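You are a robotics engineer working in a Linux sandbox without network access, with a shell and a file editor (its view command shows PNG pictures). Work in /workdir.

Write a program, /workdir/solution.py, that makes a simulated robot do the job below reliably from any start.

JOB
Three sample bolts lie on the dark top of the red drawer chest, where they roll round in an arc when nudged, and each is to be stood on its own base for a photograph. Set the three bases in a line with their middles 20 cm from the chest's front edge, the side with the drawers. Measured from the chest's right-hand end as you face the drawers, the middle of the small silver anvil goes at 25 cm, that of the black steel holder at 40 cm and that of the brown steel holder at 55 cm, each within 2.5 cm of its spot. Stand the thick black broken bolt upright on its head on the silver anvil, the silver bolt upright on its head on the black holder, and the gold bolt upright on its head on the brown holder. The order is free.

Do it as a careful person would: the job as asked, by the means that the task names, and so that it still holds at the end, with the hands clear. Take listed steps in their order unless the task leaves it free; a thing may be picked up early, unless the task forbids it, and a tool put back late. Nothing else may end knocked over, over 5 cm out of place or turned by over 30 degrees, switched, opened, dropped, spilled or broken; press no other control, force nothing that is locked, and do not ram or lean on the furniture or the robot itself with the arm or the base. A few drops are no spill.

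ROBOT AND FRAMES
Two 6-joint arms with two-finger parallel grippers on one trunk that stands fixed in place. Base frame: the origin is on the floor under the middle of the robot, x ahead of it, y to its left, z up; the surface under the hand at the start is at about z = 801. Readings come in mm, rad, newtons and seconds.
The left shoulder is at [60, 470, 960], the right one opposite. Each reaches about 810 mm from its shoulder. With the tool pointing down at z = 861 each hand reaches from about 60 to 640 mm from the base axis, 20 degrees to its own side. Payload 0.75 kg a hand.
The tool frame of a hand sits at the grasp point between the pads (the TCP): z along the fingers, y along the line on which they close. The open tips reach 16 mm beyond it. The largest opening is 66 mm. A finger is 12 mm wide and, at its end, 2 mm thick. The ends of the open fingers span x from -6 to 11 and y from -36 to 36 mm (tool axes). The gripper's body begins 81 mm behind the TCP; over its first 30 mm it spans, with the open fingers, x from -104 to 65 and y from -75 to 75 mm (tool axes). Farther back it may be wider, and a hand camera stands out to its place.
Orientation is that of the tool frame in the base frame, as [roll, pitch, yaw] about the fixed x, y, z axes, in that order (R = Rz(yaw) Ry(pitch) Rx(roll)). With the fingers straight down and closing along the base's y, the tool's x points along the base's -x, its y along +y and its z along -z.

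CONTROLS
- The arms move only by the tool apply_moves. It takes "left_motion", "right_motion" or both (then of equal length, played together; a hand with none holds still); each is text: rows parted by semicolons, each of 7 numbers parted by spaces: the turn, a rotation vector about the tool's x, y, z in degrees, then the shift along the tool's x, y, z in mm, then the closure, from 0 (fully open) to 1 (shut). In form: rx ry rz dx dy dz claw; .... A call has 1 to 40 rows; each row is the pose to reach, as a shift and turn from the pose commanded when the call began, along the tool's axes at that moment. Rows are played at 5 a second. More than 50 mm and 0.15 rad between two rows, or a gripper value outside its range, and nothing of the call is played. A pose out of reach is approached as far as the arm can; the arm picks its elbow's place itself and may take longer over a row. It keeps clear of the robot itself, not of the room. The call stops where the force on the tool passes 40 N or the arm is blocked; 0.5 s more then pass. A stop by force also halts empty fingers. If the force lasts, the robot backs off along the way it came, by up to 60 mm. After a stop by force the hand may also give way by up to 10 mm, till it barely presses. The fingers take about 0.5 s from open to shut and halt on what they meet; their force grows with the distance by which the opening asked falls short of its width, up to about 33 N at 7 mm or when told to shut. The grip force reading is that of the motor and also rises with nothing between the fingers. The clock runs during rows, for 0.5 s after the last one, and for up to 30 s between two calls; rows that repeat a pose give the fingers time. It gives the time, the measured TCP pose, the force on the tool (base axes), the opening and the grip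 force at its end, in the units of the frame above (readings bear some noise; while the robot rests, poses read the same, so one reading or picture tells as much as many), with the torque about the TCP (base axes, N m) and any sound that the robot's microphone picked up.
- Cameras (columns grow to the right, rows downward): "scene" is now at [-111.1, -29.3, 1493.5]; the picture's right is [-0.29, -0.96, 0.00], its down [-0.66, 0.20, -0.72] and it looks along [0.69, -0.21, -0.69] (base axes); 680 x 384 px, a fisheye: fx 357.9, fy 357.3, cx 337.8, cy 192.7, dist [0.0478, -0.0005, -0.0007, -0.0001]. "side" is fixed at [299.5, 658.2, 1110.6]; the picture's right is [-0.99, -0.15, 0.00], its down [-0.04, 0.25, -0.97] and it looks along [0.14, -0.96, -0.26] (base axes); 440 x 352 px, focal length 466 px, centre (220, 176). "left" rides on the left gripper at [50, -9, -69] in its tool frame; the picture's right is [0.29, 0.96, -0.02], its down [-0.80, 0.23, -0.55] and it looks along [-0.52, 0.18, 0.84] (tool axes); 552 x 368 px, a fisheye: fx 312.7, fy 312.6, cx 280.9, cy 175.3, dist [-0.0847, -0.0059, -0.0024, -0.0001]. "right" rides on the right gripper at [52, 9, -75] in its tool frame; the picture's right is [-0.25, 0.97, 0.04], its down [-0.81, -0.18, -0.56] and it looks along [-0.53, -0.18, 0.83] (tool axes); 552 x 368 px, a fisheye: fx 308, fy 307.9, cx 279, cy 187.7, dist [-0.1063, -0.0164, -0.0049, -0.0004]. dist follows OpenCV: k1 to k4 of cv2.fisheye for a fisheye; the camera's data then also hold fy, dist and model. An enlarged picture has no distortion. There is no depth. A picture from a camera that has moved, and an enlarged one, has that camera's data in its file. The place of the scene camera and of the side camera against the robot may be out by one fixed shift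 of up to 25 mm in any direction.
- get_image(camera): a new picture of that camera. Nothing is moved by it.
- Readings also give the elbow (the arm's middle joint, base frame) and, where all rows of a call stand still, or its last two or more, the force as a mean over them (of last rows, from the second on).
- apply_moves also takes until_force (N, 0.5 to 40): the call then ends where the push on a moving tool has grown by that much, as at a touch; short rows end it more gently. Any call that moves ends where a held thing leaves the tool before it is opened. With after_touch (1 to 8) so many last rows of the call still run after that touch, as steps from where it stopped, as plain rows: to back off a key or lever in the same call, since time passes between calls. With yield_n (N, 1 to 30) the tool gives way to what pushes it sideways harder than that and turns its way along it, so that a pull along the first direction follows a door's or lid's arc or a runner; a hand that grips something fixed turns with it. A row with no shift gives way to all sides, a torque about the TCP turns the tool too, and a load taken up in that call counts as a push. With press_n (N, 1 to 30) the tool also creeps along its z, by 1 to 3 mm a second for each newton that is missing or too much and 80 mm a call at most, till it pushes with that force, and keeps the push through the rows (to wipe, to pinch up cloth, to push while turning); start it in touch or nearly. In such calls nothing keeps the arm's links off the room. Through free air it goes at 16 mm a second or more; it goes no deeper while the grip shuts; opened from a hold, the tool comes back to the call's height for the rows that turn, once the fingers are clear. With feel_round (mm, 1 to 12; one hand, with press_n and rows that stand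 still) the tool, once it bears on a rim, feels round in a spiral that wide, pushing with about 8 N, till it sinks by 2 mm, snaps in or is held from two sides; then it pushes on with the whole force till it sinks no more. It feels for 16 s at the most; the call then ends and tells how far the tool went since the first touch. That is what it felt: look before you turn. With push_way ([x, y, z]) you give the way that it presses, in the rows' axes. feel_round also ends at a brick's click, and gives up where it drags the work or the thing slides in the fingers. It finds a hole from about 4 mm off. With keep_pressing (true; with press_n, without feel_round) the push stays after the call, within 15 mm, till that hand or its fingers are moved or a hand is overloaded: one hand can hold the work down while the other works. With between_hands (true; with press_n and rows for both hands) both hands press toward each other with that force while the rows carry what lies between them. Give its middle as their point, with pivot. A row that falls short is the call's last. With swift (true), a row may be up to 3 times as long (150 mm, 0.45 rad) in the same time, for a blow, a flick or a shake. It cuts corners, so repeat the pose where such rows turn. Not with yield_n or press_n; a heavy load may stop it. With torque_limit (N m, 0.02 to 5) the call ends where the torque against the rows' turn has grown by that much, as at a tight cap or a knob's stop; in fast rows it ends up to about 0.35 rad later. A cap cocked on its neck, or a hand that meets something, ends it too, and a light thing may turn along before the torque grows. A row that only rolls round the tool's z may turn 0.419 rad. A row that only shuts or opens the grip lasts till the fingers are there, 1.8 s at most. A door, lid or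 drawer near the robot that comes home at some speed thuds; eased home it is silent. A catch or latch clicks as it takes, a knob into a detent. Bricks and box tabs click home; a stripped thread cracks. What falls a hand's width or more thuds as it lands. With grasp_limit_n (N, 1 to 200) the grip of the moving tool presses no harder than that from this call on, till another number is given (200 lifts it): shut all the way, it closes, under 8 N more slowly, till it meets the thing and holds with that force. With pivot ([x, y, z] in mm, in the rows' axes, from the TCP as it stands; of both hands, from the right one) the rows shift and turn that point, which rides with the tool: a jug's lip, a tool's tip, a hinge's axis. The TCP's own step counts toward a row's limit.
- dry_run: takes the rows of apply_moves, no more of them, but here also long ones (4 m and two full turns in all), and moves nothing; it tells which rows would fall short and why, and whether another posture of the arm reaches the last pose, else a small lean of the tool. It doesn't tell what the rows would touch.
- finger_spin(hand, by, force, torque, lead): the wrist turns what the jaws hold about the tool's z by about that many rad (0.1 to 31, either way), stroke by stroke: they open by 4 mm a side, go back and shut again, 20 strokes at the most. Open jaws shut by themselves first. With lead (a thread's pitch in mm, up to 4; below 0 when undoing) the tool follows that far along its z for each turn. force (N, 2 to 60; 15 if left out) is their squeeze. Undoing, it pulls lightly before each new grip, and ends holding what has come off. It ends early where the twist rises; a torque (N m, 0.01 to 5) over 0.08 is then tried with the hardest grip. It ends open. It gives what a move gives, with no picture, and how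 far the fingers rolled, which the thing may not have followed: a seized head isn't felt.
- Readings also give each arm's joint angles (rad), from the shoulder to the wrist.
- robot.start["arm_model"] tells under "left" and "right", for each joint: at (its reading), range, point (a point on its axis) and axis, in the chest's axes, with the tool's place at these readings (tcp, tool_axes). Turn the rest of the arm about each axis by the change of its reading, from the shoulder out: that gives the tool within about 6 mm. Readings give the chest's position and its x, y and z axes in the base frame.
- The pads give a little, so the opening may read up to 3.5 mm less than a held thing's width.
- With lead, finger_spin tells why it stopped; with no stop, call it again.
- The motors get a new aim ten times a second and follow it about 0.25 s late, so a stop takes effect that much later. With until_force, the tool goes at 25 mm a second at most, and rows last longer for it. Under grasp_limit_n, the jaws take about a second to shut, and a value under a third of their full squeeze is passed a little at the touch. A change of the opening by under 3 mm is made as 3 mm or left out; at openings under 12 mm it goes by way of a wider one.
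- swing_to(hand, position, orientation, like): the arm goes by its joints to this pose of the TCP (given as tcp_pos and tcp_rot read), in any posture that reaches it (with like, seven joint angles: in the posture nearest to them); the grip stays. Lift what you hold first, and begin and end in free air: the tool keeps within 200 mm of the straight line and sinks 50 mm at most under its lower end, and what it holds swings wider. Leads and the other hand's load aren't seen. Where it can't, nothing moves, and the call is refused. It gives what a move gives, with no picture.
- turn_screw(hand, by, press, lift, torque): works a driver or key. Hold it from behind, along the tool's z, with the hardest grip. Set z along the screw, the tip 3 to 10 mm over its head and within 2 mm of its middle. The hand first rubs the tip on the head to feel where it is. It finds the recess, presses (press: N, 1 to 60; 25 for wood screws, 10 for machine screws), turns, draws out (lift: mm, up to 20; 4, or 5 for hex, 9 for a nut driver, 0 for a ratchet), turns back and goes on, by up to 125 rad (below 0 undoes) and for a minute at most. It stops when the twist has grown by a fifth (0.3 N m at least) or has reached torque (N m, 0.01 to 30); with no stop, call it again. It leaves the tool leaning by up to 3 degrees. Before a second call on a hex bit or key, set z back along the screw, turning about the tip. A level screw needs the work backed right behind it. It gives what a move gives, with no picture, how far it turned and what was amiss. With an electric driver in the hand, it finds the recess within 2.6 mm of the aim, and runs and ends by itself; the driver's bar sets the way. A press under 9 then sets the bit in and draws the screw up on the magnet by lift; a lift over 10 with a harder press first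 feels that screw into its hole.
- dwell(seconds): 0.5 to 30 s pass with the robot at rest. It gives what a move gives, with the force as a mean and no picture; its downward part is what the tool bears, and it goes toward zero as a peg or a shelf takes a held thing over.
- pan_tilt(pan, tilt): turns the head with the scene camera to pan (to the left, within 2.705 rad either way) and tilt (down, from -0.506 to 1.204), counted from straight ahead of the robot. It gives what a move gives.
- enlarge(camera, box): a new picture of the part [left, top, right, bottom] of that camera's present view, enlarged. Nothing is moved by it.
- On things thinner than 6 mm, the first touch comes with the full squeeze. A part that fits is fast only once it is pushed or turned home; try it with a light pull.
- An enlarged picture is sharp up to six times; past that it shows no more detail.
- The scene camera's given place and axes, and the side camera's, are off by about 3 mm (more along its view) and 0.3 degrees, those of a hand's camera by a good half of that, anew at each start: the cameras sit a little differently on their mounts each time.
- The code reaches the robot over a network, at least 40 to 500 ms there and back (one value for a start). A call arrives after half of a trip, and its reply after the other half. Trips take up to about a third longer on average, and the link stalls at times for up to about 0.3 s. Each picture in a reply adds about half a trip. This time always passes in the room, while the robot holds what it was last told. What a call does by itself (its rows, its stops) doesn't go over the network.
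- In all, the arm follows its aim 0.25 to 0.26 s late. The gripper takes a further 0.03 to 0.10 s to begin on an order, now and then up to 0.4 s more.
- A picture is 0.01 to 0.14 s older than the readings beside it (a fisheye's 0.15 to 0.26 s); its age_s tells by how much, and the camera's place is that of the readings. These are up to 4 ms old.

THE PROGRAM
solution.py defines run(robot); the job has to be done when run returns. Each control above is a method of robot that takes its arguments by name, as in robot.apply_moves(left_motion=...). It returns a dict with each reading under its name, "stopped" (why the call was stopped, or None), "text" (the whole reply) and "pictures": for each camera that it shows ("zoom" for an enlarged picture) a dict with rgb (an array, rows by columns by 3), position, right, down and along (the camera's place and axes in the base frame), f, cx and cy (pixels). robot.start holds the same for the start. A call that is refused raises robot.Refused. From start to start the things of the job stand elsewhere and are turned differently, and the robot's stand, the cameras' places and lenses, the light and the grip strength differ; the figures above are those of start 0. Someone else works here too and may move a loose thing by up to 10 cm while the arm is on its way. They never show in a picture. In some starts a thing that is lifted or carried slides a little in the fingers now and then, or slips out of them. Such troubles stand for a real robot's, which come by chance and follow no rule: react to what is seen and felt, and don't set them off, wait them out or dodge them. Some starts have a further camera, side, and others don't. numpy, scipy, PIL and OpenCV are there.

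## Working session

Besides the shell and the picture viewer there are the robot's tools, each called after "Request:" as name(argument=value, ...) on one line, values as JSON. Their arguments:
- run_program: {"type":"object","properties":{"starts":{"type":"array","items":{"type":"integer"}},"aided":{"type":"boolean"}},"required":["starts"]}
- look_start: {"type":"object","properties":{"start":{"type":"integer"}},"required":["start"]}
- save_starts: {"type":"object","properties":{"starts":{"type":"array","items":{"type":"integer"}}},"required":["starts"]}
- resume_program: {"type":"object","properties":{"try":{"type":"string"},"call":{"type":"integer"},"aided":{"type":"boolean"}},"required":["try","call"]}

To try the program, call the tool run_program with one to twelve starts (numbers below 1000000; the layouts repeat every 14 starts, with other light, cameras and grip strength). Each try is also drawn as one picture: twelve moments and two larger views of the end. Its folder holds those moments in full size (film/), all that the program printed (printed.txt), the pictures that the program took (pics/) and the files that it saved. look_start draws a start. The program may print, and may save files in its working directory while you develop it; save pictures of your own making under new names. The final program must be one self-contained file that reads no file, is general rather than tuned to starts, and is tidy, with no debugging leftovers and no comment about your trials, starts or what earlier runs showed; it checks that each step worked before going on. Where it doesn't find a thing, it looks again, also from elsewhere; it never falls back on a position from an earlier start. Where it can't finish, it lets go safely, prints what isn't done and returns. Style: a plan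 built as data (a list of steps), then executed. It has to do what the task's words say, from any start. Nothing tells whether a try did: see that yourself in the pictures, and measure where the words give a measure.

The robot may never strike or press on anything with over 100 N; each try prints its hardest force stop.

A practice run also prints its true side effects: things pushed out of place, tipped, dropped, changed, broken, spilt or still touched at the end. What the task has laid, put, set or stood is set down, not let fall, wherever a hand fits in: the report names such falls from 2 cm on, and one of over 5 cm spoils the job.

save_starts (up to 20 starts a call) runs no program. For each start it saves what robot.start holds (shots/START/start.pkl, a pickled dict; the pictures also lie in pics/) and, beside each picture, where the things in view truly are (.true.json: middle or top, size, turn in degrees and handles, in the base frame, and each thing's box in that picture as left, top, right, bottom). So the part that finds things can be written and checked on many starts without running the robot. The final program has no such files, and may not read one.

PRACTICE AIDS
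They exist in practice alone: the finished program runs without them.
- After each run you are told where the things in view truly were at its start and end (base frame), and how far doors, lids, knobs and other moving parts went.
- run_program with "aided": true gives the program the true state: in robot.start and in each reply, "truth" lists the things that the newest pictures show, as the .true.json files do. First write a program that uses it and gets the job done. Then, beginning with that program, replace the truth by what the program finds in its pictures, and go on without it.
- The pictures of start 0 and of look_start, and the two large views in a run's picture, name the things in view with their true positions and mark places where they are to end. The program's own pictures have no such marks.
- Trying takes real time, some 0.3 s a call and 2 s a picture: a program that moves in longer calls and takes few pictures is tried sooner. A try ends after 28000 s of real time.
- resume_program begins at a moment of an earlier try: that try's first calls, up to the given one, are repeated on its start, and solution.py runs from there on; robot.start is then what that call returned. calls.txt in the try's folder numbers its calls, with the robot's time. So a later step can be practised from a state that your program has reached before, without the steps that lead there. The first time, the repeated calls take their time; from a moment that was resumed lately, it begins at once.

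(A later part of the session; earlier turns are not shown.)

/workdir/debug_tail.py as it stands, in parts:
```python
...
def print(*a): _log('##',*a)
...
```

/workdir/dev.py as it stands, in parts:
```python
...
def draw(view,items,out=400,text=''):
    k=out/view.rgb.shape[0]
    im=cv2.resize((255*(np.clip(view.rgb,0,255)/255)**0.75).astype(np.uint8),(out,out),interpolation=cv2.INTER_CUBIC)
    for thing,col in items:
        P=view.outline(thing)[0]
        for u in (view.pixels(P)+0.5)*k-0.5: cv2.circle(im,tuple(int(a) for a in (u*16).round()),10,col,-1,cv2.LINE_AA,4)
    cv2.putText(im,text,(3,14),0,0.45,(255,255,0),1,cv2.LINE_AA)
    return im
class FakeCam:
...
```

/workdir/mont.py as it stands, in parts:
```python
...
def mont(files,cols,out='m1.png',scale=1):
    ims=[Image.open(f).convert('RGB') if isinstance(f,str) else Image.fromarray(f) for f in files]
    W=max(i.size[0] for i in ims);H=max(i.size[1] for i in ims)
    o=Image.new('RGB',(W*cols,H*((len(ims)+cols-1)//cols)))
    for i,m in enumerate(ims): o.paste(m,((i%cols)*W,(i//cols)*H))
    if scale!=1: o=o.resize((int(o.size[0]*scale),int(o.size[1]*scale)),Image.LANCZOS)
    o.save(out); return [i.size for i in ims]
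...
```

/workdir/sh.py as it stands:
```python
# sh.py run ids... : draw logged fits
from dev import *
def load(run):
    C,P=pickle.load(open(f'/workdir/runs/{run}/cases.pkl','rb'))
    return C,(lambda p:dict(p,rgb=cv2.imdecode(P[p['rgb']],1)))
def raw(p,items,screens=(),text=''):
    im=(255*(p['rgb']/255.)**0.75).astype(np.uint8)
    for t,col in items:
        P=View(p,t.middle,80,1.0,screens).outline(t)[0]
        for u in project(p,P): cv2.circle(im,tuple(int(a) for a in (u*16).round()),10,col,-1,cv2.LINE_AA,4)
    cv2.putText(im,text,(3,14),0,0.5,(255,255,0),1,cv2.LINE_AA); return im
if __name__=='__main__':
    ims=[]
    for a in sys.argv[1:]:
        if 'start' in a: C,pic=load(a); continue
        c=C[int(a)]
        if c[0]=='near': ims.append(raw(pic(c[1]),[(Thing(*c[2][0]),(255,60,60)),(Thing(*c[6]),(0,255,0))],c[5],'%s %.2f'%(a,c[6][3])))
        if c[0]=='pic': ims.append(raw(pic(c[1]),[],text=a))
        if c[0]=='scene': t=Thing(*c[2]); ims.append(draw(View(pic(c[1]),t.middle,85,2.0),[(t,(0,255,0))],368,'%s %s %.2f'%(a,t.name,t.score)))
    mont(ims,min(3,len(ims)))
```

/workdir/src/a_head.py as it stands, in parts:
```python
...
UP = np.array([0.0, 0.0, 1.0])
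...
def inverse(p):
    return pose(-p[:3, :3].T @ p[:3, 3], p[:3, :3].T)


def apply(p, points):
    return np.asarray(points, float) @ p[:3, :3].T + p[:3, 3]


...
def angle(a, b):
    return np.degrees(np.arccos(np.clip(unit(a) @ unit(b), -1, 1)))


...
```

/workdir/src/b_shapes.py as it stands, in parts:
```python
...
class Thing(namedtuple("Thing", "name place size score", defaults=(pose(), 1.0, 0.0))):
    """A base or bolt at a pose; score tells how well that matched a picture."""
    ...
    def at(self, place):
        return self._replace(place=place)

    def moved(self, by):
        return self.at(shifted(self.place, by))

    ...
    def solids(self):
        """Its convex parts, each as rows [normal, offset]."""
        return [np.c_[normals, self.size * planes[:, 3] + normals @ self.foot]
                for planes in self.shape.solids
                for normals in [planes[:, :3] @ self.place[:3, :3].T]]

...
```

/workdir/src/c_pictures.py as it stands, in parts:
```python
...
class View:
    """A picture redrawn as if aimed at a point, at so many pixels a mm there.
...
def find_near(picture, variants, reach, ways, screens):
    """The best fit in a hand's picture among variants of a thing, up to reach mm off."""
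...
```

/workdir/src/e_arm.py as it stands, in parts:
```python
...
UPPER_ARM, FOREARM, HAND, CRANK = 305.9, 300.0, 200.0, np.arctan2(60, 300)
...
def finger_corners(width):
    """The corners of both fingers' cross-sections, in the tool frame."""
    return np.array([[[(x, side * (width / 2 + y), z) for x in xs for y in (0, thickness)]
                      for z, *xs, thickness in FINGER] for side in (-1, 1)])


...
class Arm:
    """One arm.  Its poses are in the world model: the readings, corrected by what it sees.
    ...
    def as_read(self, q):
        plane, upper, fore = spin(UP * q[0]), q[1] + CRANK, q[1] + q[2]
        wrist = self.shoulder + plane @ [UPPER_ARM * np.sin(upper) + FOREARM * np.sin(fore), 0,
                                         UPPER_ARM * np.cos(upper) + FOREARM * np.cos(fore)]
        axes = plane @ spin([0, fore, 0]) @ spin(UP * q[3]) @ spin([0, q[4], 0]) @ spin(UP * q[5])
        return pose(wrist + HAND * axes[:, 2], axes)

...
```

View /workdir/m1.png

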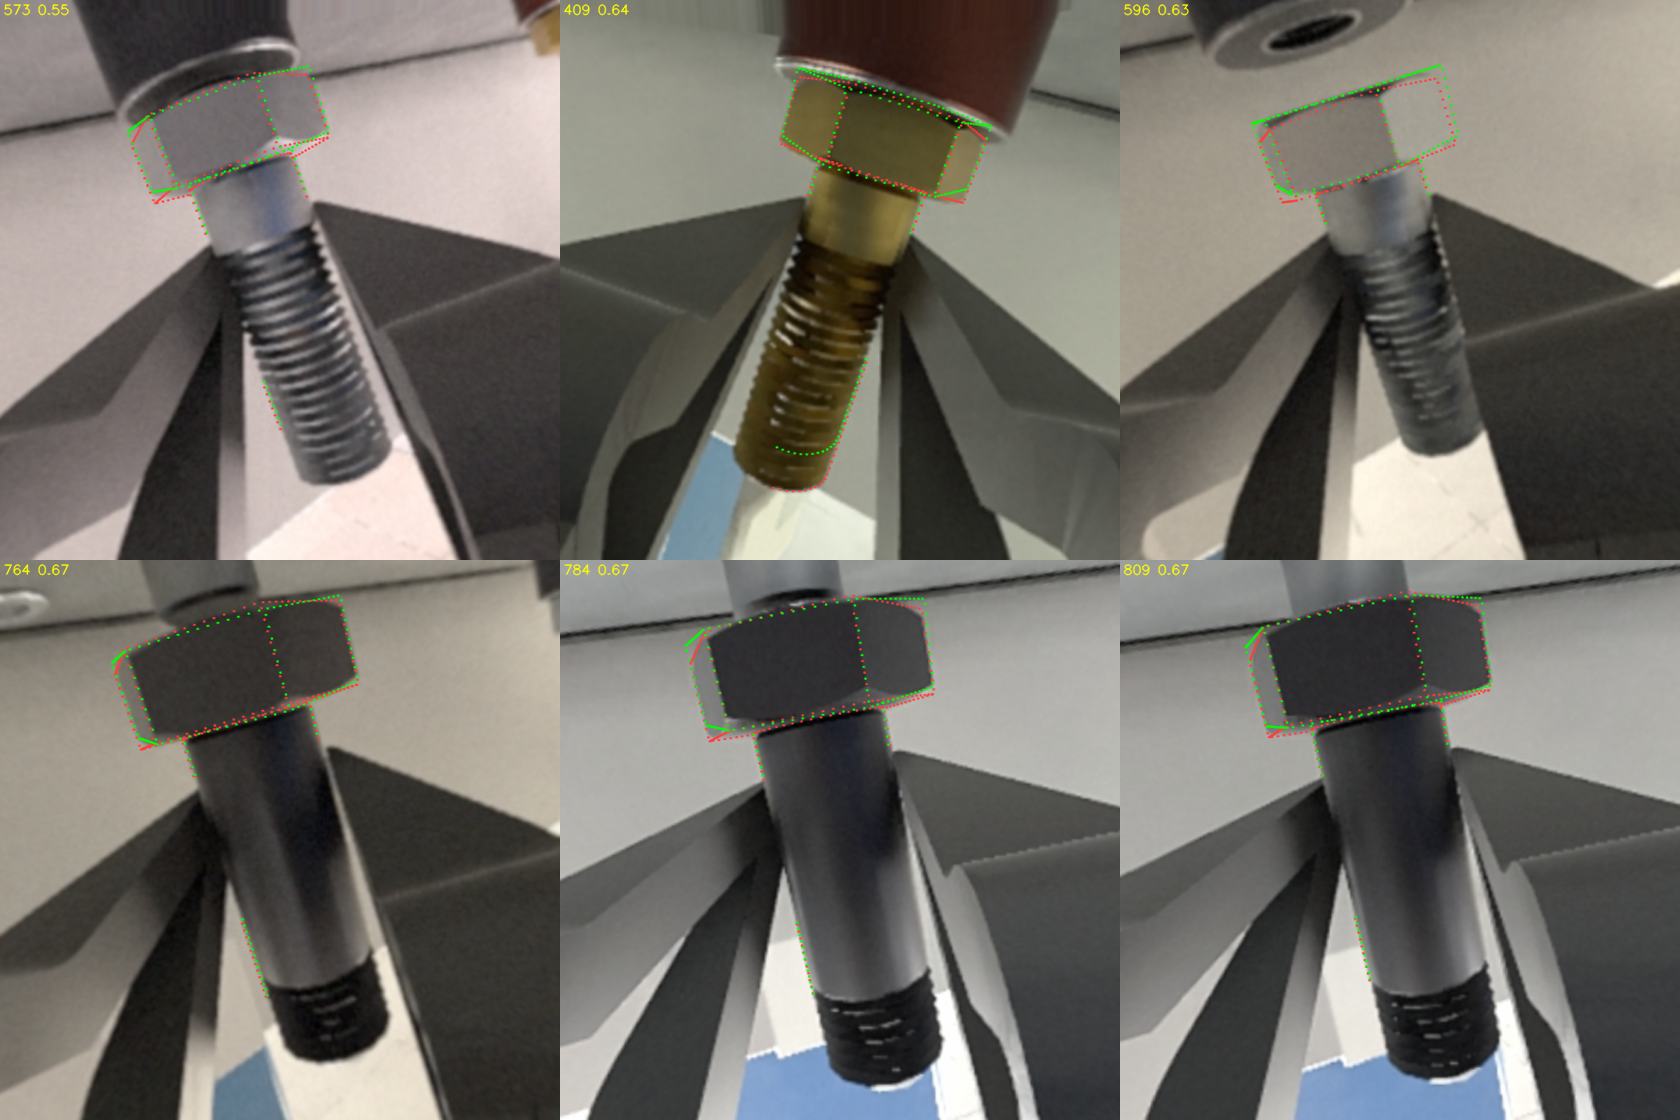

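```bash
cd /workdir && nproc && cat > t11.py <<'E'
from sh import *
from multiprocessing import Pool
np.set_printoptions(precision=1,suppress=True,linewidth=250)
def job(run):
    C,pic=load(run); P={c[1]['rgb']:c for c in C if c[0]=='pic'}; out=[]; last=None
    N=[(i,c) for i,c in enumerate(C) if c[0]=='near']
    for (i,a),(j,b) in zip(N,N[1:]+N[-1:]):
        if len(a[2])>3 and a[3]==13 and a[1]['rgb'] in P:
            V=[Thing(*v) for v in a[2]]; old=Thing(*a[6]); _,_,tool,w=P[a[1]['rgb']]
            if not old.is_bolt: continue
            scr=[ConvexHull(apply(tool,k.reshape(-1,3))).equations*[1,1,1,-1] for k in finger_corners(w+5)]
            if b[3]==5 and b[1]['rgb']==a[1]['rgb']: scr+=Thing(*b[2][0]).moved(3*UP).solids()
            f=find_near(pic(a[1]),V,a[3],a[4],scr)
            if old.name!=last: out.append([run,old.name,i,[]]); last=old.name
            r=[]
            for t in (old,f):
                l=t.at(inverse(tool)@t.place); r+=[angle(l.axis,UP)-90,t.score]
            out[-1][3].append(r)
        elif a[3]==48: last=None
    return out
if __name__=='__main__':
    runs=[r.split('/')[-2] for r in sorted(glob.glob('/workdir/runs/*/cases.pkl')) if r.split('/')[-2]>=sys.argv[1]]
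    for out in Pool(4).map(job,runs):
        for run,n,i,r in out:
            r=np.array(r); print(run[2:],n[:4],i,'old',r[:,0].round().astype(int),'%.2f'%r[:,1].min(),'new',r[:,2].round().astype(int),'%.2f'%r[:,3].min())
E
time OMP_NUM_THREADS=1 python t11.py 008 | tr -s ' '
```

```text
2
8_start0 gold 190 old [15 15 15 15 15 15 15 15 14] 0.73 new [15 15 15 15 15 15 15 15 14] 0.72
8_start0 silv 301 old [14 15 15 15 15 15 15 15] 0.67 new [15 15 15 15 15 15 15 15] 0.58
8_start0 brok 505 old [21 21 20 20 20 20 21 20] 0.71 new [21 21 20 20 20 21 21 20] 0.74
8_start1 gold 192 old [15 15 15 15 15 14] 0.74 new [15 15 15 15 14 15] 0.73
8_start1 silv 286 old [15 16 15 15 15 14 15 13] 0.61 new [14 15 15 15 15 15 15 15] 0.64
8_start1 brok 439 old [16 14 15 16] 0.68 new [16 16 16 16] 0.70
8_start1 brok 516 old [14 12 14 14 14 14 13 14 12] 0.69 new [15 15 15 15 15 15 15 15 13] 0.70
8_start2 gold 185 old [16 15 16 16 15 16 15] 0.66 new [15 15 15 15 15 15 15] 0.70
8_start2 silv 279 old [16 15 16 16] 0.62 new [15 15 15 15] 0.61
8_start2 silv 364 old [18 21 14 22] 0.58 new [21 20 13 21] 0.56
8_start2 silv 448 old [11 12 12 12 12 18] 0.52 new [11 12 12 12 12 13] 0.53
8_start2 silv 540 old [25 25 25 23 24 16 24 25] 0.50 new [26 24 24 24 24 24 24 25] 0.52
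8_start2 brok 699 old [19 20 16 18] 0.69 new [20 20 18 18] 0.69
8_start2 brok 784 old [15 15 15 15 15 15 15 15 14] 0.66 new [15 15 15 15 15 15 15 15 14] 0.66
9_start2 gold 181 old [15 15 16 13 13 13 13] 0.66 new [15 15 15 15 15 15 13] 0.70
9_start2 silv 276 old [15 11 13 13 13 13 10] 0.67 new [14 11 13 13 13 13 13] 0.63
9_start2 brok 427 old [16 15 16 16 16 15 16 15] 0.71 new [16 15 15 15 15 15 15 15] 0.70
9_start3 gold 313 old [-9 -9] 0.63 new [-9 -9] 0.65
9_start3 gold 369 old [20 20 20 20 20 10 17] 0.64 new [20 20 20 20 20 19 19] 0.69
9_start3 gold 474 old [15 15 15 15 15 15 15 15] 0.74 new [15 15 15 15 15 15 15 15] 0.70
9_start3 silv 575 old [16 21 20 13 13 13 14] 0.51 new [17 14 14 13 13 13 14] 0.48
9_start3 brok 721 old [20 22 17 21 18 22 16 21 19 17] 0.65 new [20 20 20 20 17 20 20 21 20 19] 0.65
9_start4 gold 380 old [15 16 16 16 16 16 16] 0.67 new [15 16 15 15 15 15 15] 0.71
9_start4 silv 475 old [15 12 14 15 18 14 15 14 6 15] 0.56 new [16 16 16 15 12 15 15 16 15 16] 0.60
9_start4 silv 599 old [22 24 17 22 19 18 18 13] 0.55 new [22 24 19 16 19 19 19 18] 0.61
9_start4 brok 753 old [21 14 20 19 11 14 20 13 20] 0.64 new [21 21 21 21 12 21 20 20 21] 0.64
9_start4 brok 874 old [15 12 14 13 13 12] 0.68 new [15 15 15 15 15 14] 0.68
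9_start5 gold 185 old [16 16 16 16 16 15 9 15] 0.66 new [15 15 15 15 15 15 15 15] 0.68
9_start5 gold 296 old [15 16 15 16 16 9 15] 0.66 new [15 15 15 15 15 15 15] 0.68
9_start5 gold 405 old [18 20 20 20 20 19 19 19] 0.63 new [20 20 20 20 20 20 20 19] 0.65
9_start5 silv 509 old [18 15 17 18 18 18] 0.59 new [19 18 18 18 18 18] 0.60
9_start5 brok 650 old [15 16 16 16 16 16 14] 0.69 new [15 15 16 15 16 16 16] 0.69
real	0m18.753s
user	0m33.457s
sys	0m1.274s
```

```bash
cd /workdir && cat > sh3.py <<'E'
from sh import *
ims=[]
for a in sys.argv[1:]:
    if 'start' in a: C,pic=load(a); P={c[1]['rgb']:c for c in C if c[0]=='pic'}; continue
    i,k=map(int,a.split('+')); c=[c for c in C[i:] if c[0]=='near' and len(c[2])>3][k]; _,_,tool,w=P[c[1]['rgb']]
    scr=[ConvexHull(apply(tool,k.reshape(-1,3))).equations*[1,1,1,-1] for k in finger_corners(w+5)]
    t=find_near(pic(c[1]),[Thing(*v) for v in c[2]],c[3],c[4],scr); v=View(pic(c[1]),t.middle,55,3.0,scr); l=t.at(inverse(tool)@t.place)
    ims.append(draw(v,[(t,(0,255,0))],500,'%s %.2f %.1f'%(a,t.score,angle(l.axis,UP)-90)))
mont(ims,min(3,len(ims)))
E
python sh3.py 009_start4 599+0 599+1 599+3 753+4 008_start2 364+2 009_start2 276+1
```

```text
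(no output)
```

View /workdir/m1.png

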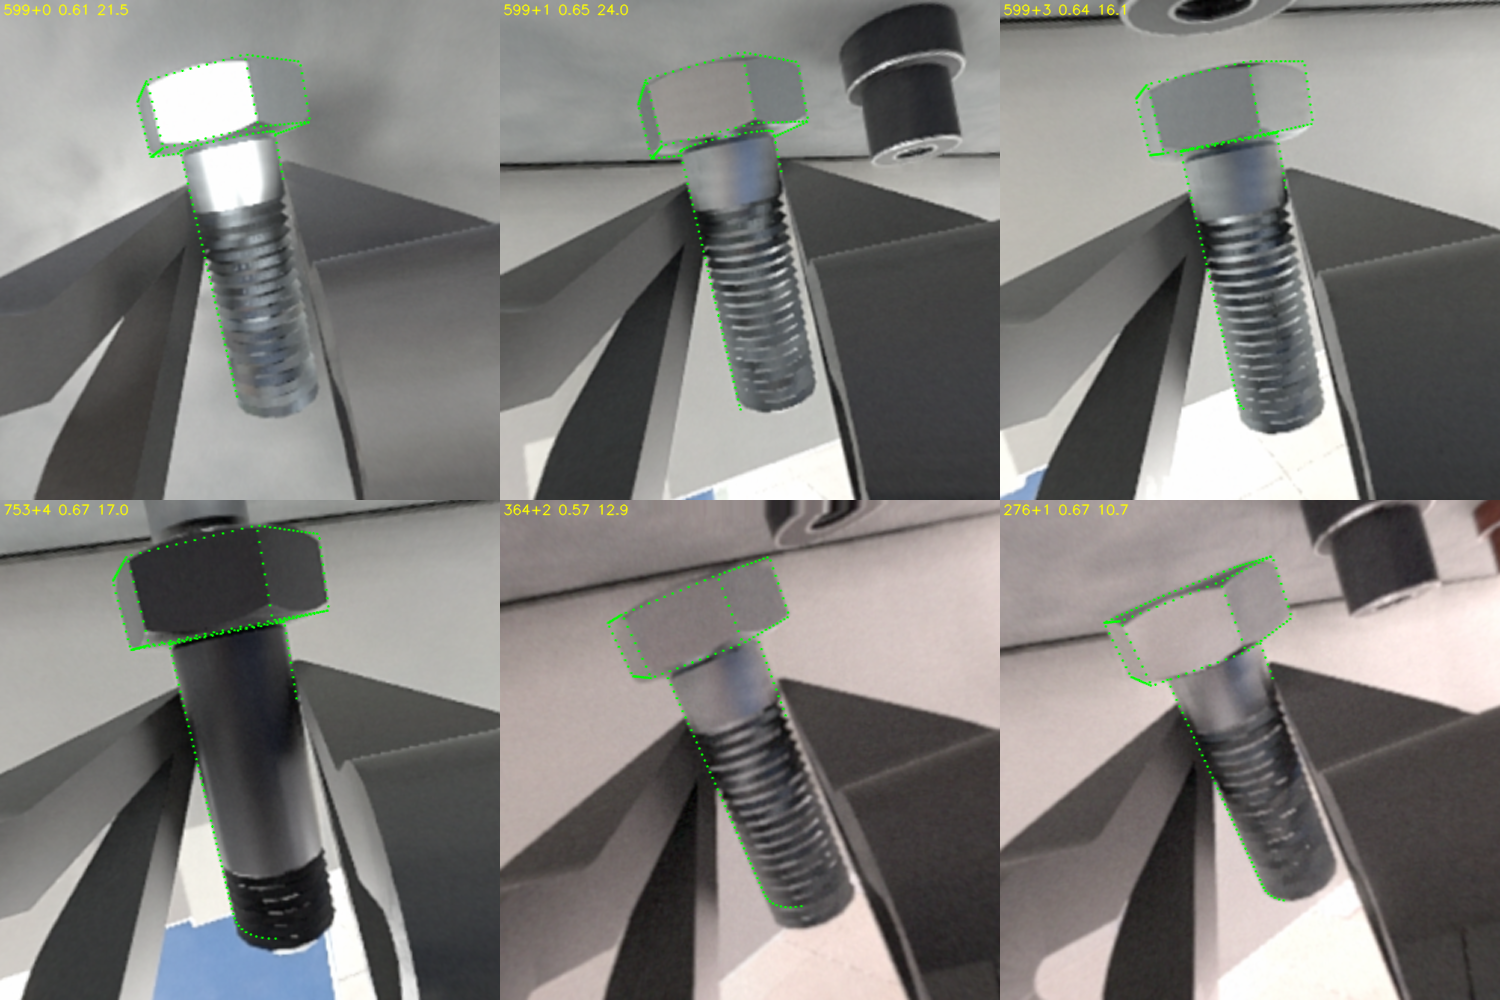

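```bash
cd /workdir && sed -i 's/            scr=\[ConvexHull.*/            scr=[]/; s/            if not old.is_bolt: continue//' t11.py && time OMP_NUM_THREADS=1 python t11.py 008 | tr -s ' '
```

```text
8_start0 blac 70 old [60 60] 0.83 new [60 60] 0.76
8_start0 brow 132 old [50 51] 0.80 new [50 51] 0.77
8_start0 gold 190 old [15 15 15 15 15 15 15 15 14] 0.73 new [15 15 15 15 15 15 15 15 14] 0.72
8_start0 silv 301 old [14 15 15 15 15 15 15 15] 0.67 new [15 15 15 15 15 15 15 15] 0.58
8_start0 anvi 403 old [50] 0.71 new [50] 0.69
8_start0 anvi 451 old [71 71] 0.71 new [70 70] 0.67
8_start0 brok 505 old [21 21 20 20 20 20 21 20] 0.71 new [21 21 20 20 20 21 21 20] 0.74
8_start1 blac 72 old [61 61] 0.78 new [61 61] 0.77
8_start1 brow 136 old [52 51] 0.81 new [52 52] 0.79
8_start1 gold 192 old [15 15 15 15 15 14] 0.74 new [15 15 15 15 14 15] 0.73
8_start1 silv 286 old [15 16 15 15 15 14 15 13] 0.61 new [14 15 15 15 15 15 15 15] 0.62
8_start1 anvi 387 old [71 71] 0.68 new [70 70] 0.67
8_start1 brok 439 old [16 14 15 16] 0.68 new [16 16 16 16] 0.71
8_start1 brok 516 old [14 12 14 14 14 14 13 14 12] 0.69 new [15 15 15 15 15 15 15 15 13] 0.71
8_start2 blac 72 old [51 51] 0.78 new [51 51] 0.76
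8_start2 brow 131 old [71 71] 0.81 new [71 71] 0.77
8_start2 gold 185 old [16 15 16 16 15 16 15] 0.66 new [15 15 15 15 15 15 16] 0.68
8_start2 silv 279 old [16 15 16 16] 0.62 new [15 15 15 15] 0.57
8_start2 silv 364 old [18 21 14 22] 0.58 new [21 20 19 21] 0.54
8_start2 silv 448 old [11 12 12 12 12 18] 0.52 new [11 12 12 12 10 9] 0.58
8_start2 silv 540 old [25 25 25 23 24 16 24 25] 0.50 new [26 24 24 24 24 24 23 24] 0.49
8_start2 anvi 640 old [70 71] 0.57 new [70 70] 0.58
8_start2 brok 699 old [19 20 16 18] 0.69 new [20 20 18 18] 0.71
8_start2 brok 784 old [15 15 15 15 15 15 15 15 14] 0.66 new [15 15 15 15 15 15 15 15 14] 0.70
8_start3 blac 70 old [70 70] 0.78 new [70 70] 0.74
9_start2 blac 66 old [51 51] 0.77 new [51 51] 0.75
9_start2 brow 126 old [71 71] 0.80 new [71 71] 0.78
9_start2 gold 181 old [15 15 16 13 13 13 13] 0.66 new [15 15 15 15 15 15 14] 0.66
9_start2 silv 276 old [15 11 13 13 13 13 10] 0.67 new [14 11 13 13 13 13 13] 0.59
9_start2 anvi 372 old [71 71] 0.63 new [71 71] 0.61
9_start2 brok 427 old [16 15 16 16 16 15 16 15] 0.71 new [16 15 15 15 15 15 15 15] 0.71
9_start3 blac 65 old [69 70] 0.78 new [70 70] 0.73
9_start3 brow 239 old [61 61] 0.78 new [61 61] 0.74
9_start3 gold 313 old [-9 -9] 0.63 new [-9 -9] 0.65
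9_start3 gold 369 old [20 20 20 20 20 10 17] 0.64 new [20 20 20 20 20 19 19] 0.69
9_start3 gold 474 old [15 15 15 15 15 15 15 15] 0.74 new [15 15 15 15 15 15 15 15] 0.70
9_start3 silv 575 old [16 21 20 13 13 13 14] 0.51 new [16 14 15 13 14 13 13] 0.53
9_start3 anvi 665 old [71 71] 0.68 new [70 70] 0.63
9_start3 brok 721 old [20 22 17 21 18 22 16 21 19 17] 0.65 new [20 20 20 20 20 20 20 21 20 19] 0.72
9_start4 blac 71 old [60 60] 0.81 new [60 60] 0.76
9_start4 brow 160 old [67] 0.86 new [67] 0.81
9_start4 brow 260 old [60 60 63] 0.82 new [60 60 63] 0.79
9_start4 brow 323 old [50 50] 0.78 new [50 51] 0.77
9_start4 gold 380 old [15 16 16 16 16 16 16] 0.67 new [15 16 15 15 15 15 15] 0.72
9_start4 silv 475 old [15 12 14 15 18 14 15 14 6 15] 0.56 new [15 16 15 15 15 12 15 14 15 10] 0.61
9_start4 silv 599 old [22 24 17 22 19 18 18 13] 0.55 new [21 21 21 21 21 21 20 20] 0.63
9_start4 anvi 697 old [52 51] 0.69 new [51 51] 0.70
9_start4 brok 753 old [21 14 20 19 11 14 20 13 20] 0.64 new [21 21 21 20 20 21 21 20 21] 0.70
9_start4 brok 874 old [15 12 14 13 13 12] 0.68 new [15 15 15 15 15 14] 0.74
9_start5 blac 67 old [60 60] 0.80 new [60 60] 0.75
9_start5 brow 123 old [52 52] 0.76 new [52 52] 0.73
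9_start5 gold 185 old [16 16 16 16 16 15 9 15] 0.66 new [15 15 15 15 15 15 15 15] 0.68
9_start5 gold 296 old [15 16 15 16 16 9 15] 0.66 new [15 15 15 15 14 15 15] 0.69
9_start5 gold 405 old [18 20 20 20 20 19 19 19] 0.63 new [20 20 20 20 19 20 20 19] 0.63
9_start5 silv 509 old [18 15 17 18 18 18] 0.59 new [18 17 18 17 17 18] 0.51
9_start5 anvi 593 old [61 62] 0.65 new [61 61] 0.60
9_start5 brok 650 old [15 16 16 16 16 16 14] 0.69 new [15 15 15 15 15 15 16] 0.68
real	0m22.965s
user	0m42.468s
sys	0m1.388s
```

```bash
cd /workdir && cat > t12.py <<'E'
from sh import *
r=FakeCam(0); A={s:Arm(r,None,s) for s in('left','right')}
MASS={None:0,'anvil':.253,'black holder':.382,'brown holder':.422,'broken bolt':.37,'silver bolt':.22,'gold bolt':.22}
rows=[]
for run in sorted(glob.glob('/workdir/runs/*/cases.pkl')):
    run=run.split('/')[-2]
    if run<sys.argv[1]: continue
    C,_=load(run); S=[c for c in C if c[0]=='survey']
    if not S: continue
    size={a[0]:a[2] for a in S[0][4]}
    for c in C:
        if c[0]=='move' and c[9]!='dwell':
            _,side,q0,o0,leads,ris,o1,q,ld,call,F=c; a=A[side]; T=a.as_read(q); out=np.array([np.cos(q[0]),np.sin(q[0]),0])
            f=[np.sin(q[1]+CRANK),np.sin(q[1]+q[2]),T[:3,2]@out,MASS[ld]*size.get(ld,1)**3*((T[:3,3]-a.shoulder)@out)/1000,1]
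            rows.append((q[2],np.dot(f,[23.7,23.3,5,65.1,9.4]),np.linalg.norm(F),ld is not None,1000*(o1-q)[1],1000*(q-q0)[1],int(run[:3])*100+int(run.split('start')[1])%100,call=='apply_moves',side=='left'))
R=np.array(rows,float)
for ld in (0,1):
  for a in np.arange(0.6,2.0,0.1):
    m=(R[:,0]>=a)&(R[:,0]<a+0.1)&(R[:,3]==ld)
    if m.any(): print(ld,'q3 %.1f n %d strain max %.0f F max %.0f p90 %.0f'%(a,m.sum(),R[m,1].max(),R[m,2].max(),np.percentile(R[m,2],90)))
for k in np.unique(R[:,6]):
  for s in (0,1):
    m=(R[:,6]==k)&(R[:,7]==1)&(R[:,8]==s); u=m&(R[:,5]<-12); d=m&(R[:,5]>12)
    if u.any(): print(int(k),s,'up %.2f'%np.median(-R[u,4]/R[u,1]),'down %.1f'%np.median(-R[d,4]-0.44*R[d,1]),end='; ')
E
python t12.py 007; echo; W=170 ./lg 009_start4 132 137; W=170 ./lg 009_start4 288 299;  W=170 ./lg 009_start3 113 117
```

```text
0 q3 0.6 n 1 strain max 52 F max 33 p90 33
0 q3 0.7 n 1 strain max 52 F max 28 p90 28
0 q3 0.8 n 8 strain max 52 F max 30 p90 29
0 q3 0.9 n 13 strain max 52 F max 28 p90 26
0 q3 1.0 n 21 strain max 56 F max 28 p90 23
0 q3 1.1 n 26 strain max 54 F max 26 p90 24
0 q3 1.2 n 46 strain max 53 F max 25 p90 22
0 q3 1.3 n 83 strain max 52 F max 24 p90 21
0 q3 1.4 n 114 strain max 51 F max 23 p90 19
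0 q3 1.5 n 62 strain max 51 F max 22 p90 18
0 q3 1.6 n 124 strain max 50 F max 20 p90 17
0 q3 1.7 n 74 strain max 46 F max 20 p90 18
0 q3 1.8 n 65 strain max 46 F max 18 p90 16
0 q3 1.9 n 82 strain max 44 F max 19 p90 16
1 q3 0.8 n 6 strain max 72 F max 23 p90 21
1 q3 0.9 n 35 strain max 74 F max 42 p90 31
1 q3 1.0 n 55 strain max 74 F max 37 p90 28
1 q3 1.1 n 24 strain max 74 F max 27 p90 24
1 q3 1.2 n 55 strain max 71 F max 28 p90 26
1 q3 1.3 n 57 strain max 69 F max 28 p90 22
1 q3 1.4 n 151 strain max 67 F max 31 p90 21
1 q3 1.5 n 69 strain max 62 F max 24 p90 21
1 q3 1.6 n 216 strain max 62 F max 24 p90 18
1 q3 1.7 n 68 strain max 59 F max 23 p90 19
1 q3 1.8 n 118 strain max 55 F max 20 p90 18
1 q3 1.9 n 91 strain max 53 F max 20 p90 17
700 0 up 1.02 down -12.3; 700 1 up 1.00 down -14.0; 800 0 up 0.99 down -14.0; 800 1 up 1.01 down -13.7; 801 0 up 1.01 down -13.9; 801 1 up 1.01 down -14.6; 802 0 up 0.98 down -11.9; 802 1 up 1.05 down -12.0; 803 0 up 1.03 down -12.3; 902 0 up 0.99 down -13.7; 902 1 up 1.04 down -11.8; 903 0 up 1.01 down -13.9; 903 1 up 1.00 down -13.1; 904 0 up 0.98 down -12.7; 904 1 up 1.02 down -14.1; 905 0 up 1.05 down -13.9; 905 1 up 0.98 down -14.4; 
132.0 grip 0.0 40.0 32.3 moved [0.1 0.8 0.9]
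133.8 glide l by [0. 0. 30.] miss [-4.6 4.5 -29.9] [1.7 2.2 0.3] z 839.0 lead [3 -88 -17 -3 -4 3] F [2.9, -2.1, -11.6]
135.7 !! call 88 apply_moves stopped in row 5 (left hand): the force on the tool passed its limit at 40 N (the readings are from after the stop); the commanded pose is no
135.7 ## the left arm stopped: stopped in row 5 (left hand): the force on the tool passed its limit at 40 N (the readings are from after the stop); the commanded pose is 
289.3 glide l by [0. 0. 30.] miss [-2.8 4.9 -28.2] [2.3 1.7 0.4] z 841.4 lead [1 -70 -13 1 -6 3] F [-0.7, 1.1, -14.1]
291.0 glide l by [2.8 -4.9 28.2] miss [-0.1 0.1 0.8] [0.1 -0.1 -0.2] z 870.4 lead [1 -68 -13 1 -7 -2] F [6.7, -9.8, -11.5]
292.3 fit#260 held brown holder reach 13 score 0.84 d [-0.5 0.1 0.] rot [0.1 -0. -0.8]
292.3 load at 31.3 [1.3 -0.6 -0.7] slant 59.7 side -0.4 w 40.0
294.4 swing l [518.2 -13.1 868.8] [-0.81, 0.82, 0.98, -0.01, 0.84, 0.11] miss [-1.3 1.5 -7.7] lead [1 -19 -17 -2 -7 -1]
295.7 fit#264 held brown holder reach 13 score 0.83 d [0.2 -0.2 -0.1] rot [0.1 0.2 -0.2]
295.7 load at 31.4 [1. -0.6 -0.6] slant 59.5 side -0.3 w 40.0
297.9 !! call 200 apply_moves stopped in row 2 (left hand): the force on the tool passed its limit at 40 N (the readings are from after the stop); the commanded pose is n
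297.9 ## the left arm stopped: stopped in row 2 (left hand): the force on the tool passed its limit at 40 N (the readings are from after the stop); the commanded pose is 
114.2 glide r by [0. 0. 30.] miss [-4.3 -4.1 -28.6] [-1.9 1.2 -0.1] z 839.8 lead [0 -93 -14 6 5 -2] F [13.2, 13.9, -18.5]
115.6 glide r by [4.3 4.1 28.6] miss [-5.3 -1.6 -23.1] [-1.6 1.9 0.1] z 845.3 lead [-3 -127 -15 8 -2 -5] F [16.9, 21.6, -25.5]
116.6 !! call 105 apply_moves stopped in row 2 (right hand): the force on the tool passed its limit at 40 N (the readings are from after the stop); the commanded pose is 
116.6 ## the right arm stopped: stopped in row 2 (right hand): the force on the tool passed its limit at 40 N (the readings are from after the stop); the commanded pose i
```

```bash
cd /workdir && W=200 ./lg 009_start3 212 234; echo;  W=200 ./lg 009_start3 296 316
```

```text
213.1 grip 53.2 53.3 0.2 moved [0.3 -0.5 -1.2]
214.7 grip 69.2 66.0 0.0 moved [-0.7 0.9 1.1]
217.4 glide r by [-26.8 -21.9 60.8] miss [4.1 -1.1 14.7] [0.9 -1.2 -0.1] z 913.6 lead [4 -52 6 2 0 2] F [15.1, 13.4, -3.5]
218.8 swing r [369.9 -283.4 960.7] [0.56, -0.03, 1.92, -0.04, 1.05, 0.08] miss [-0.9 2.4 4.4] lead [-4 -38 3 1 8 -5]
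220.3 swing r [287. -496.4 1007.4] [-0.08, -0.38, 2.09, 0.0, 1.43, -0.08] miss [-1.2 0.5 2.2] lead [-9 -27 1 4 7 -2]
220.3 survey anvil 0.59 [248 77 0] black 0.71 [202 402 0] broke 0.55 [99 99 19] brown 0.73 [200 551 0] gold 0.54 [99 701 16] silve 0.54 [79 280 16] missing set()
220.3 ## stand the gold bolt on the brown holder
223.1 grip 48.0 48.0 0.0 moved [-1.8 1.1 -0.2]
224.6 swing l [360.2 299.2 970.5] [-0.46, 0.22, 1.63, -0.1, 1.64, -0.28] miss [0.1 3.1 -0.2] lead [-4 -3 -10 -4 2 -6]
226.3 swing l [422.3 108.9 919.2] [-0.71, 0.85, 0.73, -0.2, 1.84, -0.63] miss [-0.7 -0.5 -3.] lead [-4 -10 -7 -2 0 -3]
227.4 fit#272 sight gold bolt reach 48 score 0.69 d [14.5 5.1 7.6] rot [1.1 2.1 -0.1]
227.4 still_there#273 gold bolt True 0.54
227.4 hand left offs [-0.6 0. 0.1 0.7 -1.5 -0.3] shift [-19.4 0.8 -5.9] twist [0. -0.7 -0.]
227.4 ## the left hand cannot go straight on
229.9 glide l by [-27.5 29.3 44.6] miss [-0.6 -0.8 -7.5] [0.4 0.6 -0.] z 945.0 lead [2 -44 0 0 -5 2] F [21.4, -18.6, 1.8]
231.5 swing l [330.8 311.2 978.6] [-0.44, 0.11, 1.71, -0.1, 1.62, -0.27] miss [0.9 -1.3 3.7] lead [6 -36 4 0 -2 8]
232.8 swing l [285.6 491.1 1013.7] [0.08, -0.38, 2.09, -0.0, 1.43, 0.08] miss [-1.6 -0.4 2.] lead [7 -26 3 0 -5 2]
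232.8 survey anvil 0.59 [248 77 0] black 0.70 [202 402 0] broke 0.56 [99 100 19] brown 0.73 [200 551 0] gold 0.54 [99 701 16] silve 0.52 [79 280 16] missing set()
232.8 ## move the gold bolt to a handier place

296.0 fit#362 sight gold bolt reach 10 score 0.66 d [-0.7 -0.4 0.2] rot [0.4 -0.2 -0.1]
296.0 hand left offs [-0.5 -0. 0. 0.4 -1.8 -0.5] shift [-18.5 2.8 -6.9] twist [0. -0. -0.1]
297.6 grip 0.0 19.2 33.2 moved [-1. 0.6 -0.8]
299.1 glide l by [0. 0. 30.] miss [-3.3 1.6 -12.1] [0.8 1.8 -0.2] z 837.2 lead [1 -49 -14 -1 7 -7] F [-1.0, -0.9, -10.6]
300.3 glide l by [3.3 -1.6 12.1] miss [0.6 0.4 -1.] [0.3 0. 0.2] z 848.3 lead [1 -53 0 -4 -2 -1] F [17.8, -9.9, -6.4]
301.4 fit#369 held gold bolt reach 13 score 0.73 d [0. -0.6 0.4] rot [-0. 0.4 0.]
301.4 load at 30.3 [-0.4 -1. 1.] slant 19.8 side 0.3 w 19.2
303.1 swing l [403. 177.9 856.5] [-0.5, 0.43, 1.73, -0.56, 0.93, 0.13] miss [-0.5 -0. 1.1] lead [3 -48 -2 -8 0 3]
304.6 swing l [413.6 113.3 864.3] [-0.68, 0.37, 1.92, -0.96, 0.3, 0.61] miss [2.1 1.5 -0.3] lead [-6 -52 6 -25 -15 19]
304.6 ## the left arm refused a move: it found no way there; nothing moved
305.9 swing l [391.8 34.1 868.] [-0.93, 0.46, 1.84, -1.35, -0.09, 1.0] miss [-0.5 1.6 8.5] lead [-5 -10 -14 -18 -12 18]
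307.1 swing l [367.5 -46.5 871.7] [-1.16, 0.64, 1.54, -1.77, -0.49, 1.4] miss [-1.9 1.3 -2.9] lead [-3 -11 -16 0 -7 5]
308.2 fit#376 held gold bolt reach 13 score 0.69 d [-0.3 -0.2 -0.] rot [-0.2 -0.5 0.2]
308.2 load at 30.4 [-0.3 -1.3 0.9] slant 20.3 side 0.2 w 19.2
308.2 fit#377 sight brown holder reach 30 score 0.65 d [-3.2 6.8 1.5] rot [0.3 0.4 0.]
308.2 hand left offs [-0.2 -0.1 -0.2 0.5 -1.1 -0.3] shift [-17.6 -1.7 -11.4] twist [-0.1 -0.3 0.1] foot-top [-107.6 -4.1 -10.7] tilt [12.4 -7.5]
310.8 glide l by [48.5 -19. 5.2] miss [-1.2 -1.1 -1.8] [0.3 0.4 -0.2] z 870.0 lead [3 -15 -9 16 -9 -11] F [-7.5, 14.1, 4.4]
311.8 fit#382 held gold bolt reach 13 score 0.71 d [0.4 0.1 0.3] rot [0.2 0.4 -0.2]
311.8 load at 30.1 [-0.4 -1. 1.1] slant 19.9 side 0.2 w 19.2
311.8 fit#383 sight brown holder reach 14 score 0.74 d [2.1 -1.4 0.4] rot [-0.1 -0.2 -0.]
311.8 hand left offs [-0.4 -0. -0.1 0.5 -1.3 -0.5] shift [-17.5 0.3 -10.3] twist [-0. -0.2 0.1] foot-top [-54.5 -27.1 -6.8] tilt [0.9 -0.6]
313.6 glide l by [7.9 2.3 18.7] miss [-1.6 1.6 -17.2] [1.4 0.8 -0.3] z 871.3 lead [2 -59 -13 8 -6 -4] F [0.2, -2.6, -10.4]
314.7 glide l by [1.6 -1.6 17.2] miss [1. -0. -0.6] [0.2 -0.1 0.2] z 887.8 lead [2 -63 -7 14 -6 -13] F [1.3, -1.8, -10.4]
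```

```bash
cd /workdir && grep -n -i -E "swing" runs/009_start3/calls.txt | awk 'NR<=3' | cut -c1-300; grep -n -E "30[3-7]\.[0-9]" runs/009_start3/calls.txt | cut -c1-330 | head; cat t2.py sim.py
```

```text
1:1 1.2 s swing_to
2:2 2.7 s swing_to
17:17 29.4 s swing_to
280:280 303.1 s swing_to
281:281 304.6 s swing_to
282:282 305.9 s swing_to
283:283 307.1 s swing_to
from dev import *
W=pickle.load(open('worlds.pkl','rb')); r=FakeCam(0)
for s,(c,t,cl) in W.items():
    w=World(r); w.chest=c; w.clutter=cl; w.things={a[0]:Thing(*a) for a in t}; arms=[Arm(r,w,h) for h in('left','right')]
    t0=time.time(); plan=make_plan(w,arms); print(s,'%.1f'%(time.time()-t0),end=': ')
    things=dict(w.things)
    for st in plan:
        held=inverse(st.tool)@st.thing.place; o=[x for x in things.values() if x.name!=st.thing.name]
        c1,q1=stance(w,st.arm,st.thing,held,o); c2,q2=stance(w,st.arm,st.goal,held,o); things[st.goal.name]=st.goal
        print('%s%s %s%.0f %.1f %.1f'%('*'*(st.words[0]=='m'),st.thing.name[:5],st.arm.side[0],angle(held[:3,2],UP)-90,c1,c2),end=' | ')
    print()
# kinematic stand-in for the robot: checks planning and routes offline
from dev import *
import dev
class Kin:
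    class Refused(Exception): pass
    def __init__(s): s.start=pickle.load(open('/workdir/shots/0/start.pkl','rb'))
def fake(arm,stats):
    def send(ordered,control,**k):
        if 'like' in k:
            P=np.array([arm.as_read(q)[:3,3] for q in np.linspace(arm.joints,ordered,12)])
            stats['sink']=max(stats['sink'],min(P[0,2],P[-1,2])-P[:,2].min()); stats['swings']+=1
        if arm.load:
            h=arm.load.at(arm.tool_at(ordered)@arm.load.place); low=h.skin()[:,2].min()
            floor=max([TOP]+[t.top[2] for t in arm.world.things.values() if np.linalg.norm((t.top-h.foot)[:2])<10])
            stats['high'][h.name[:5]]=max(stats['high'].get(h.name[:5],0),int(low-TOP))
            if low<floor-3: return
        arm.joints=arm.ordered=ordered
        near=[t for t in arm.world.things.values() if t.distance([apply(arm.tool,PADS)])[0]==0]+([arm.load] if arm.load else [])
        arm.width=max([arm.opening]+[t.thickness-1 for t in near])
    arm.send=send; arm.picture=lambda:None; arm.sight=lambda p,t,*a,**k:Sighting(arm.joints,t,t.at(inverse(arm.tool)@t.place),0); arm.see_load=lambda *a:True
Kin.apply_moves=Kin.swing_to=Kin.dwell=None
def setup(c,t,cl):
    r=Kin(); w=World(r); w.chest=c; w.clutter=cl; w.things={a[0]:Thing(*a) for a in t}; w.survey=w.still_there=lambda *a:True
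    arms=[Arm(r,w,h) for h in('left','right')]; stats=dict(sink=0,swings=0,high={})
    for a in arms: fake(a,stats); a.joints=a.ordered=a.rest
    return w,arms,stats
dev.print=lambda *a:None
if __name__=='__main__':
  W=pickle.load(open('worlds.pkl','rb'))
  for s in W:
    w,arms,stats=setup(*W[s]); t0=time.time()
    try:
        for st in make_plan(w,arms): execute(w,st)
    except Setback as e: print('SETBACK',st.words,e)
    print(s,'%.1f'%(time.time()-t0),'sink %.0f'%stats['sink'],stats['swings'],stats['high'])
```

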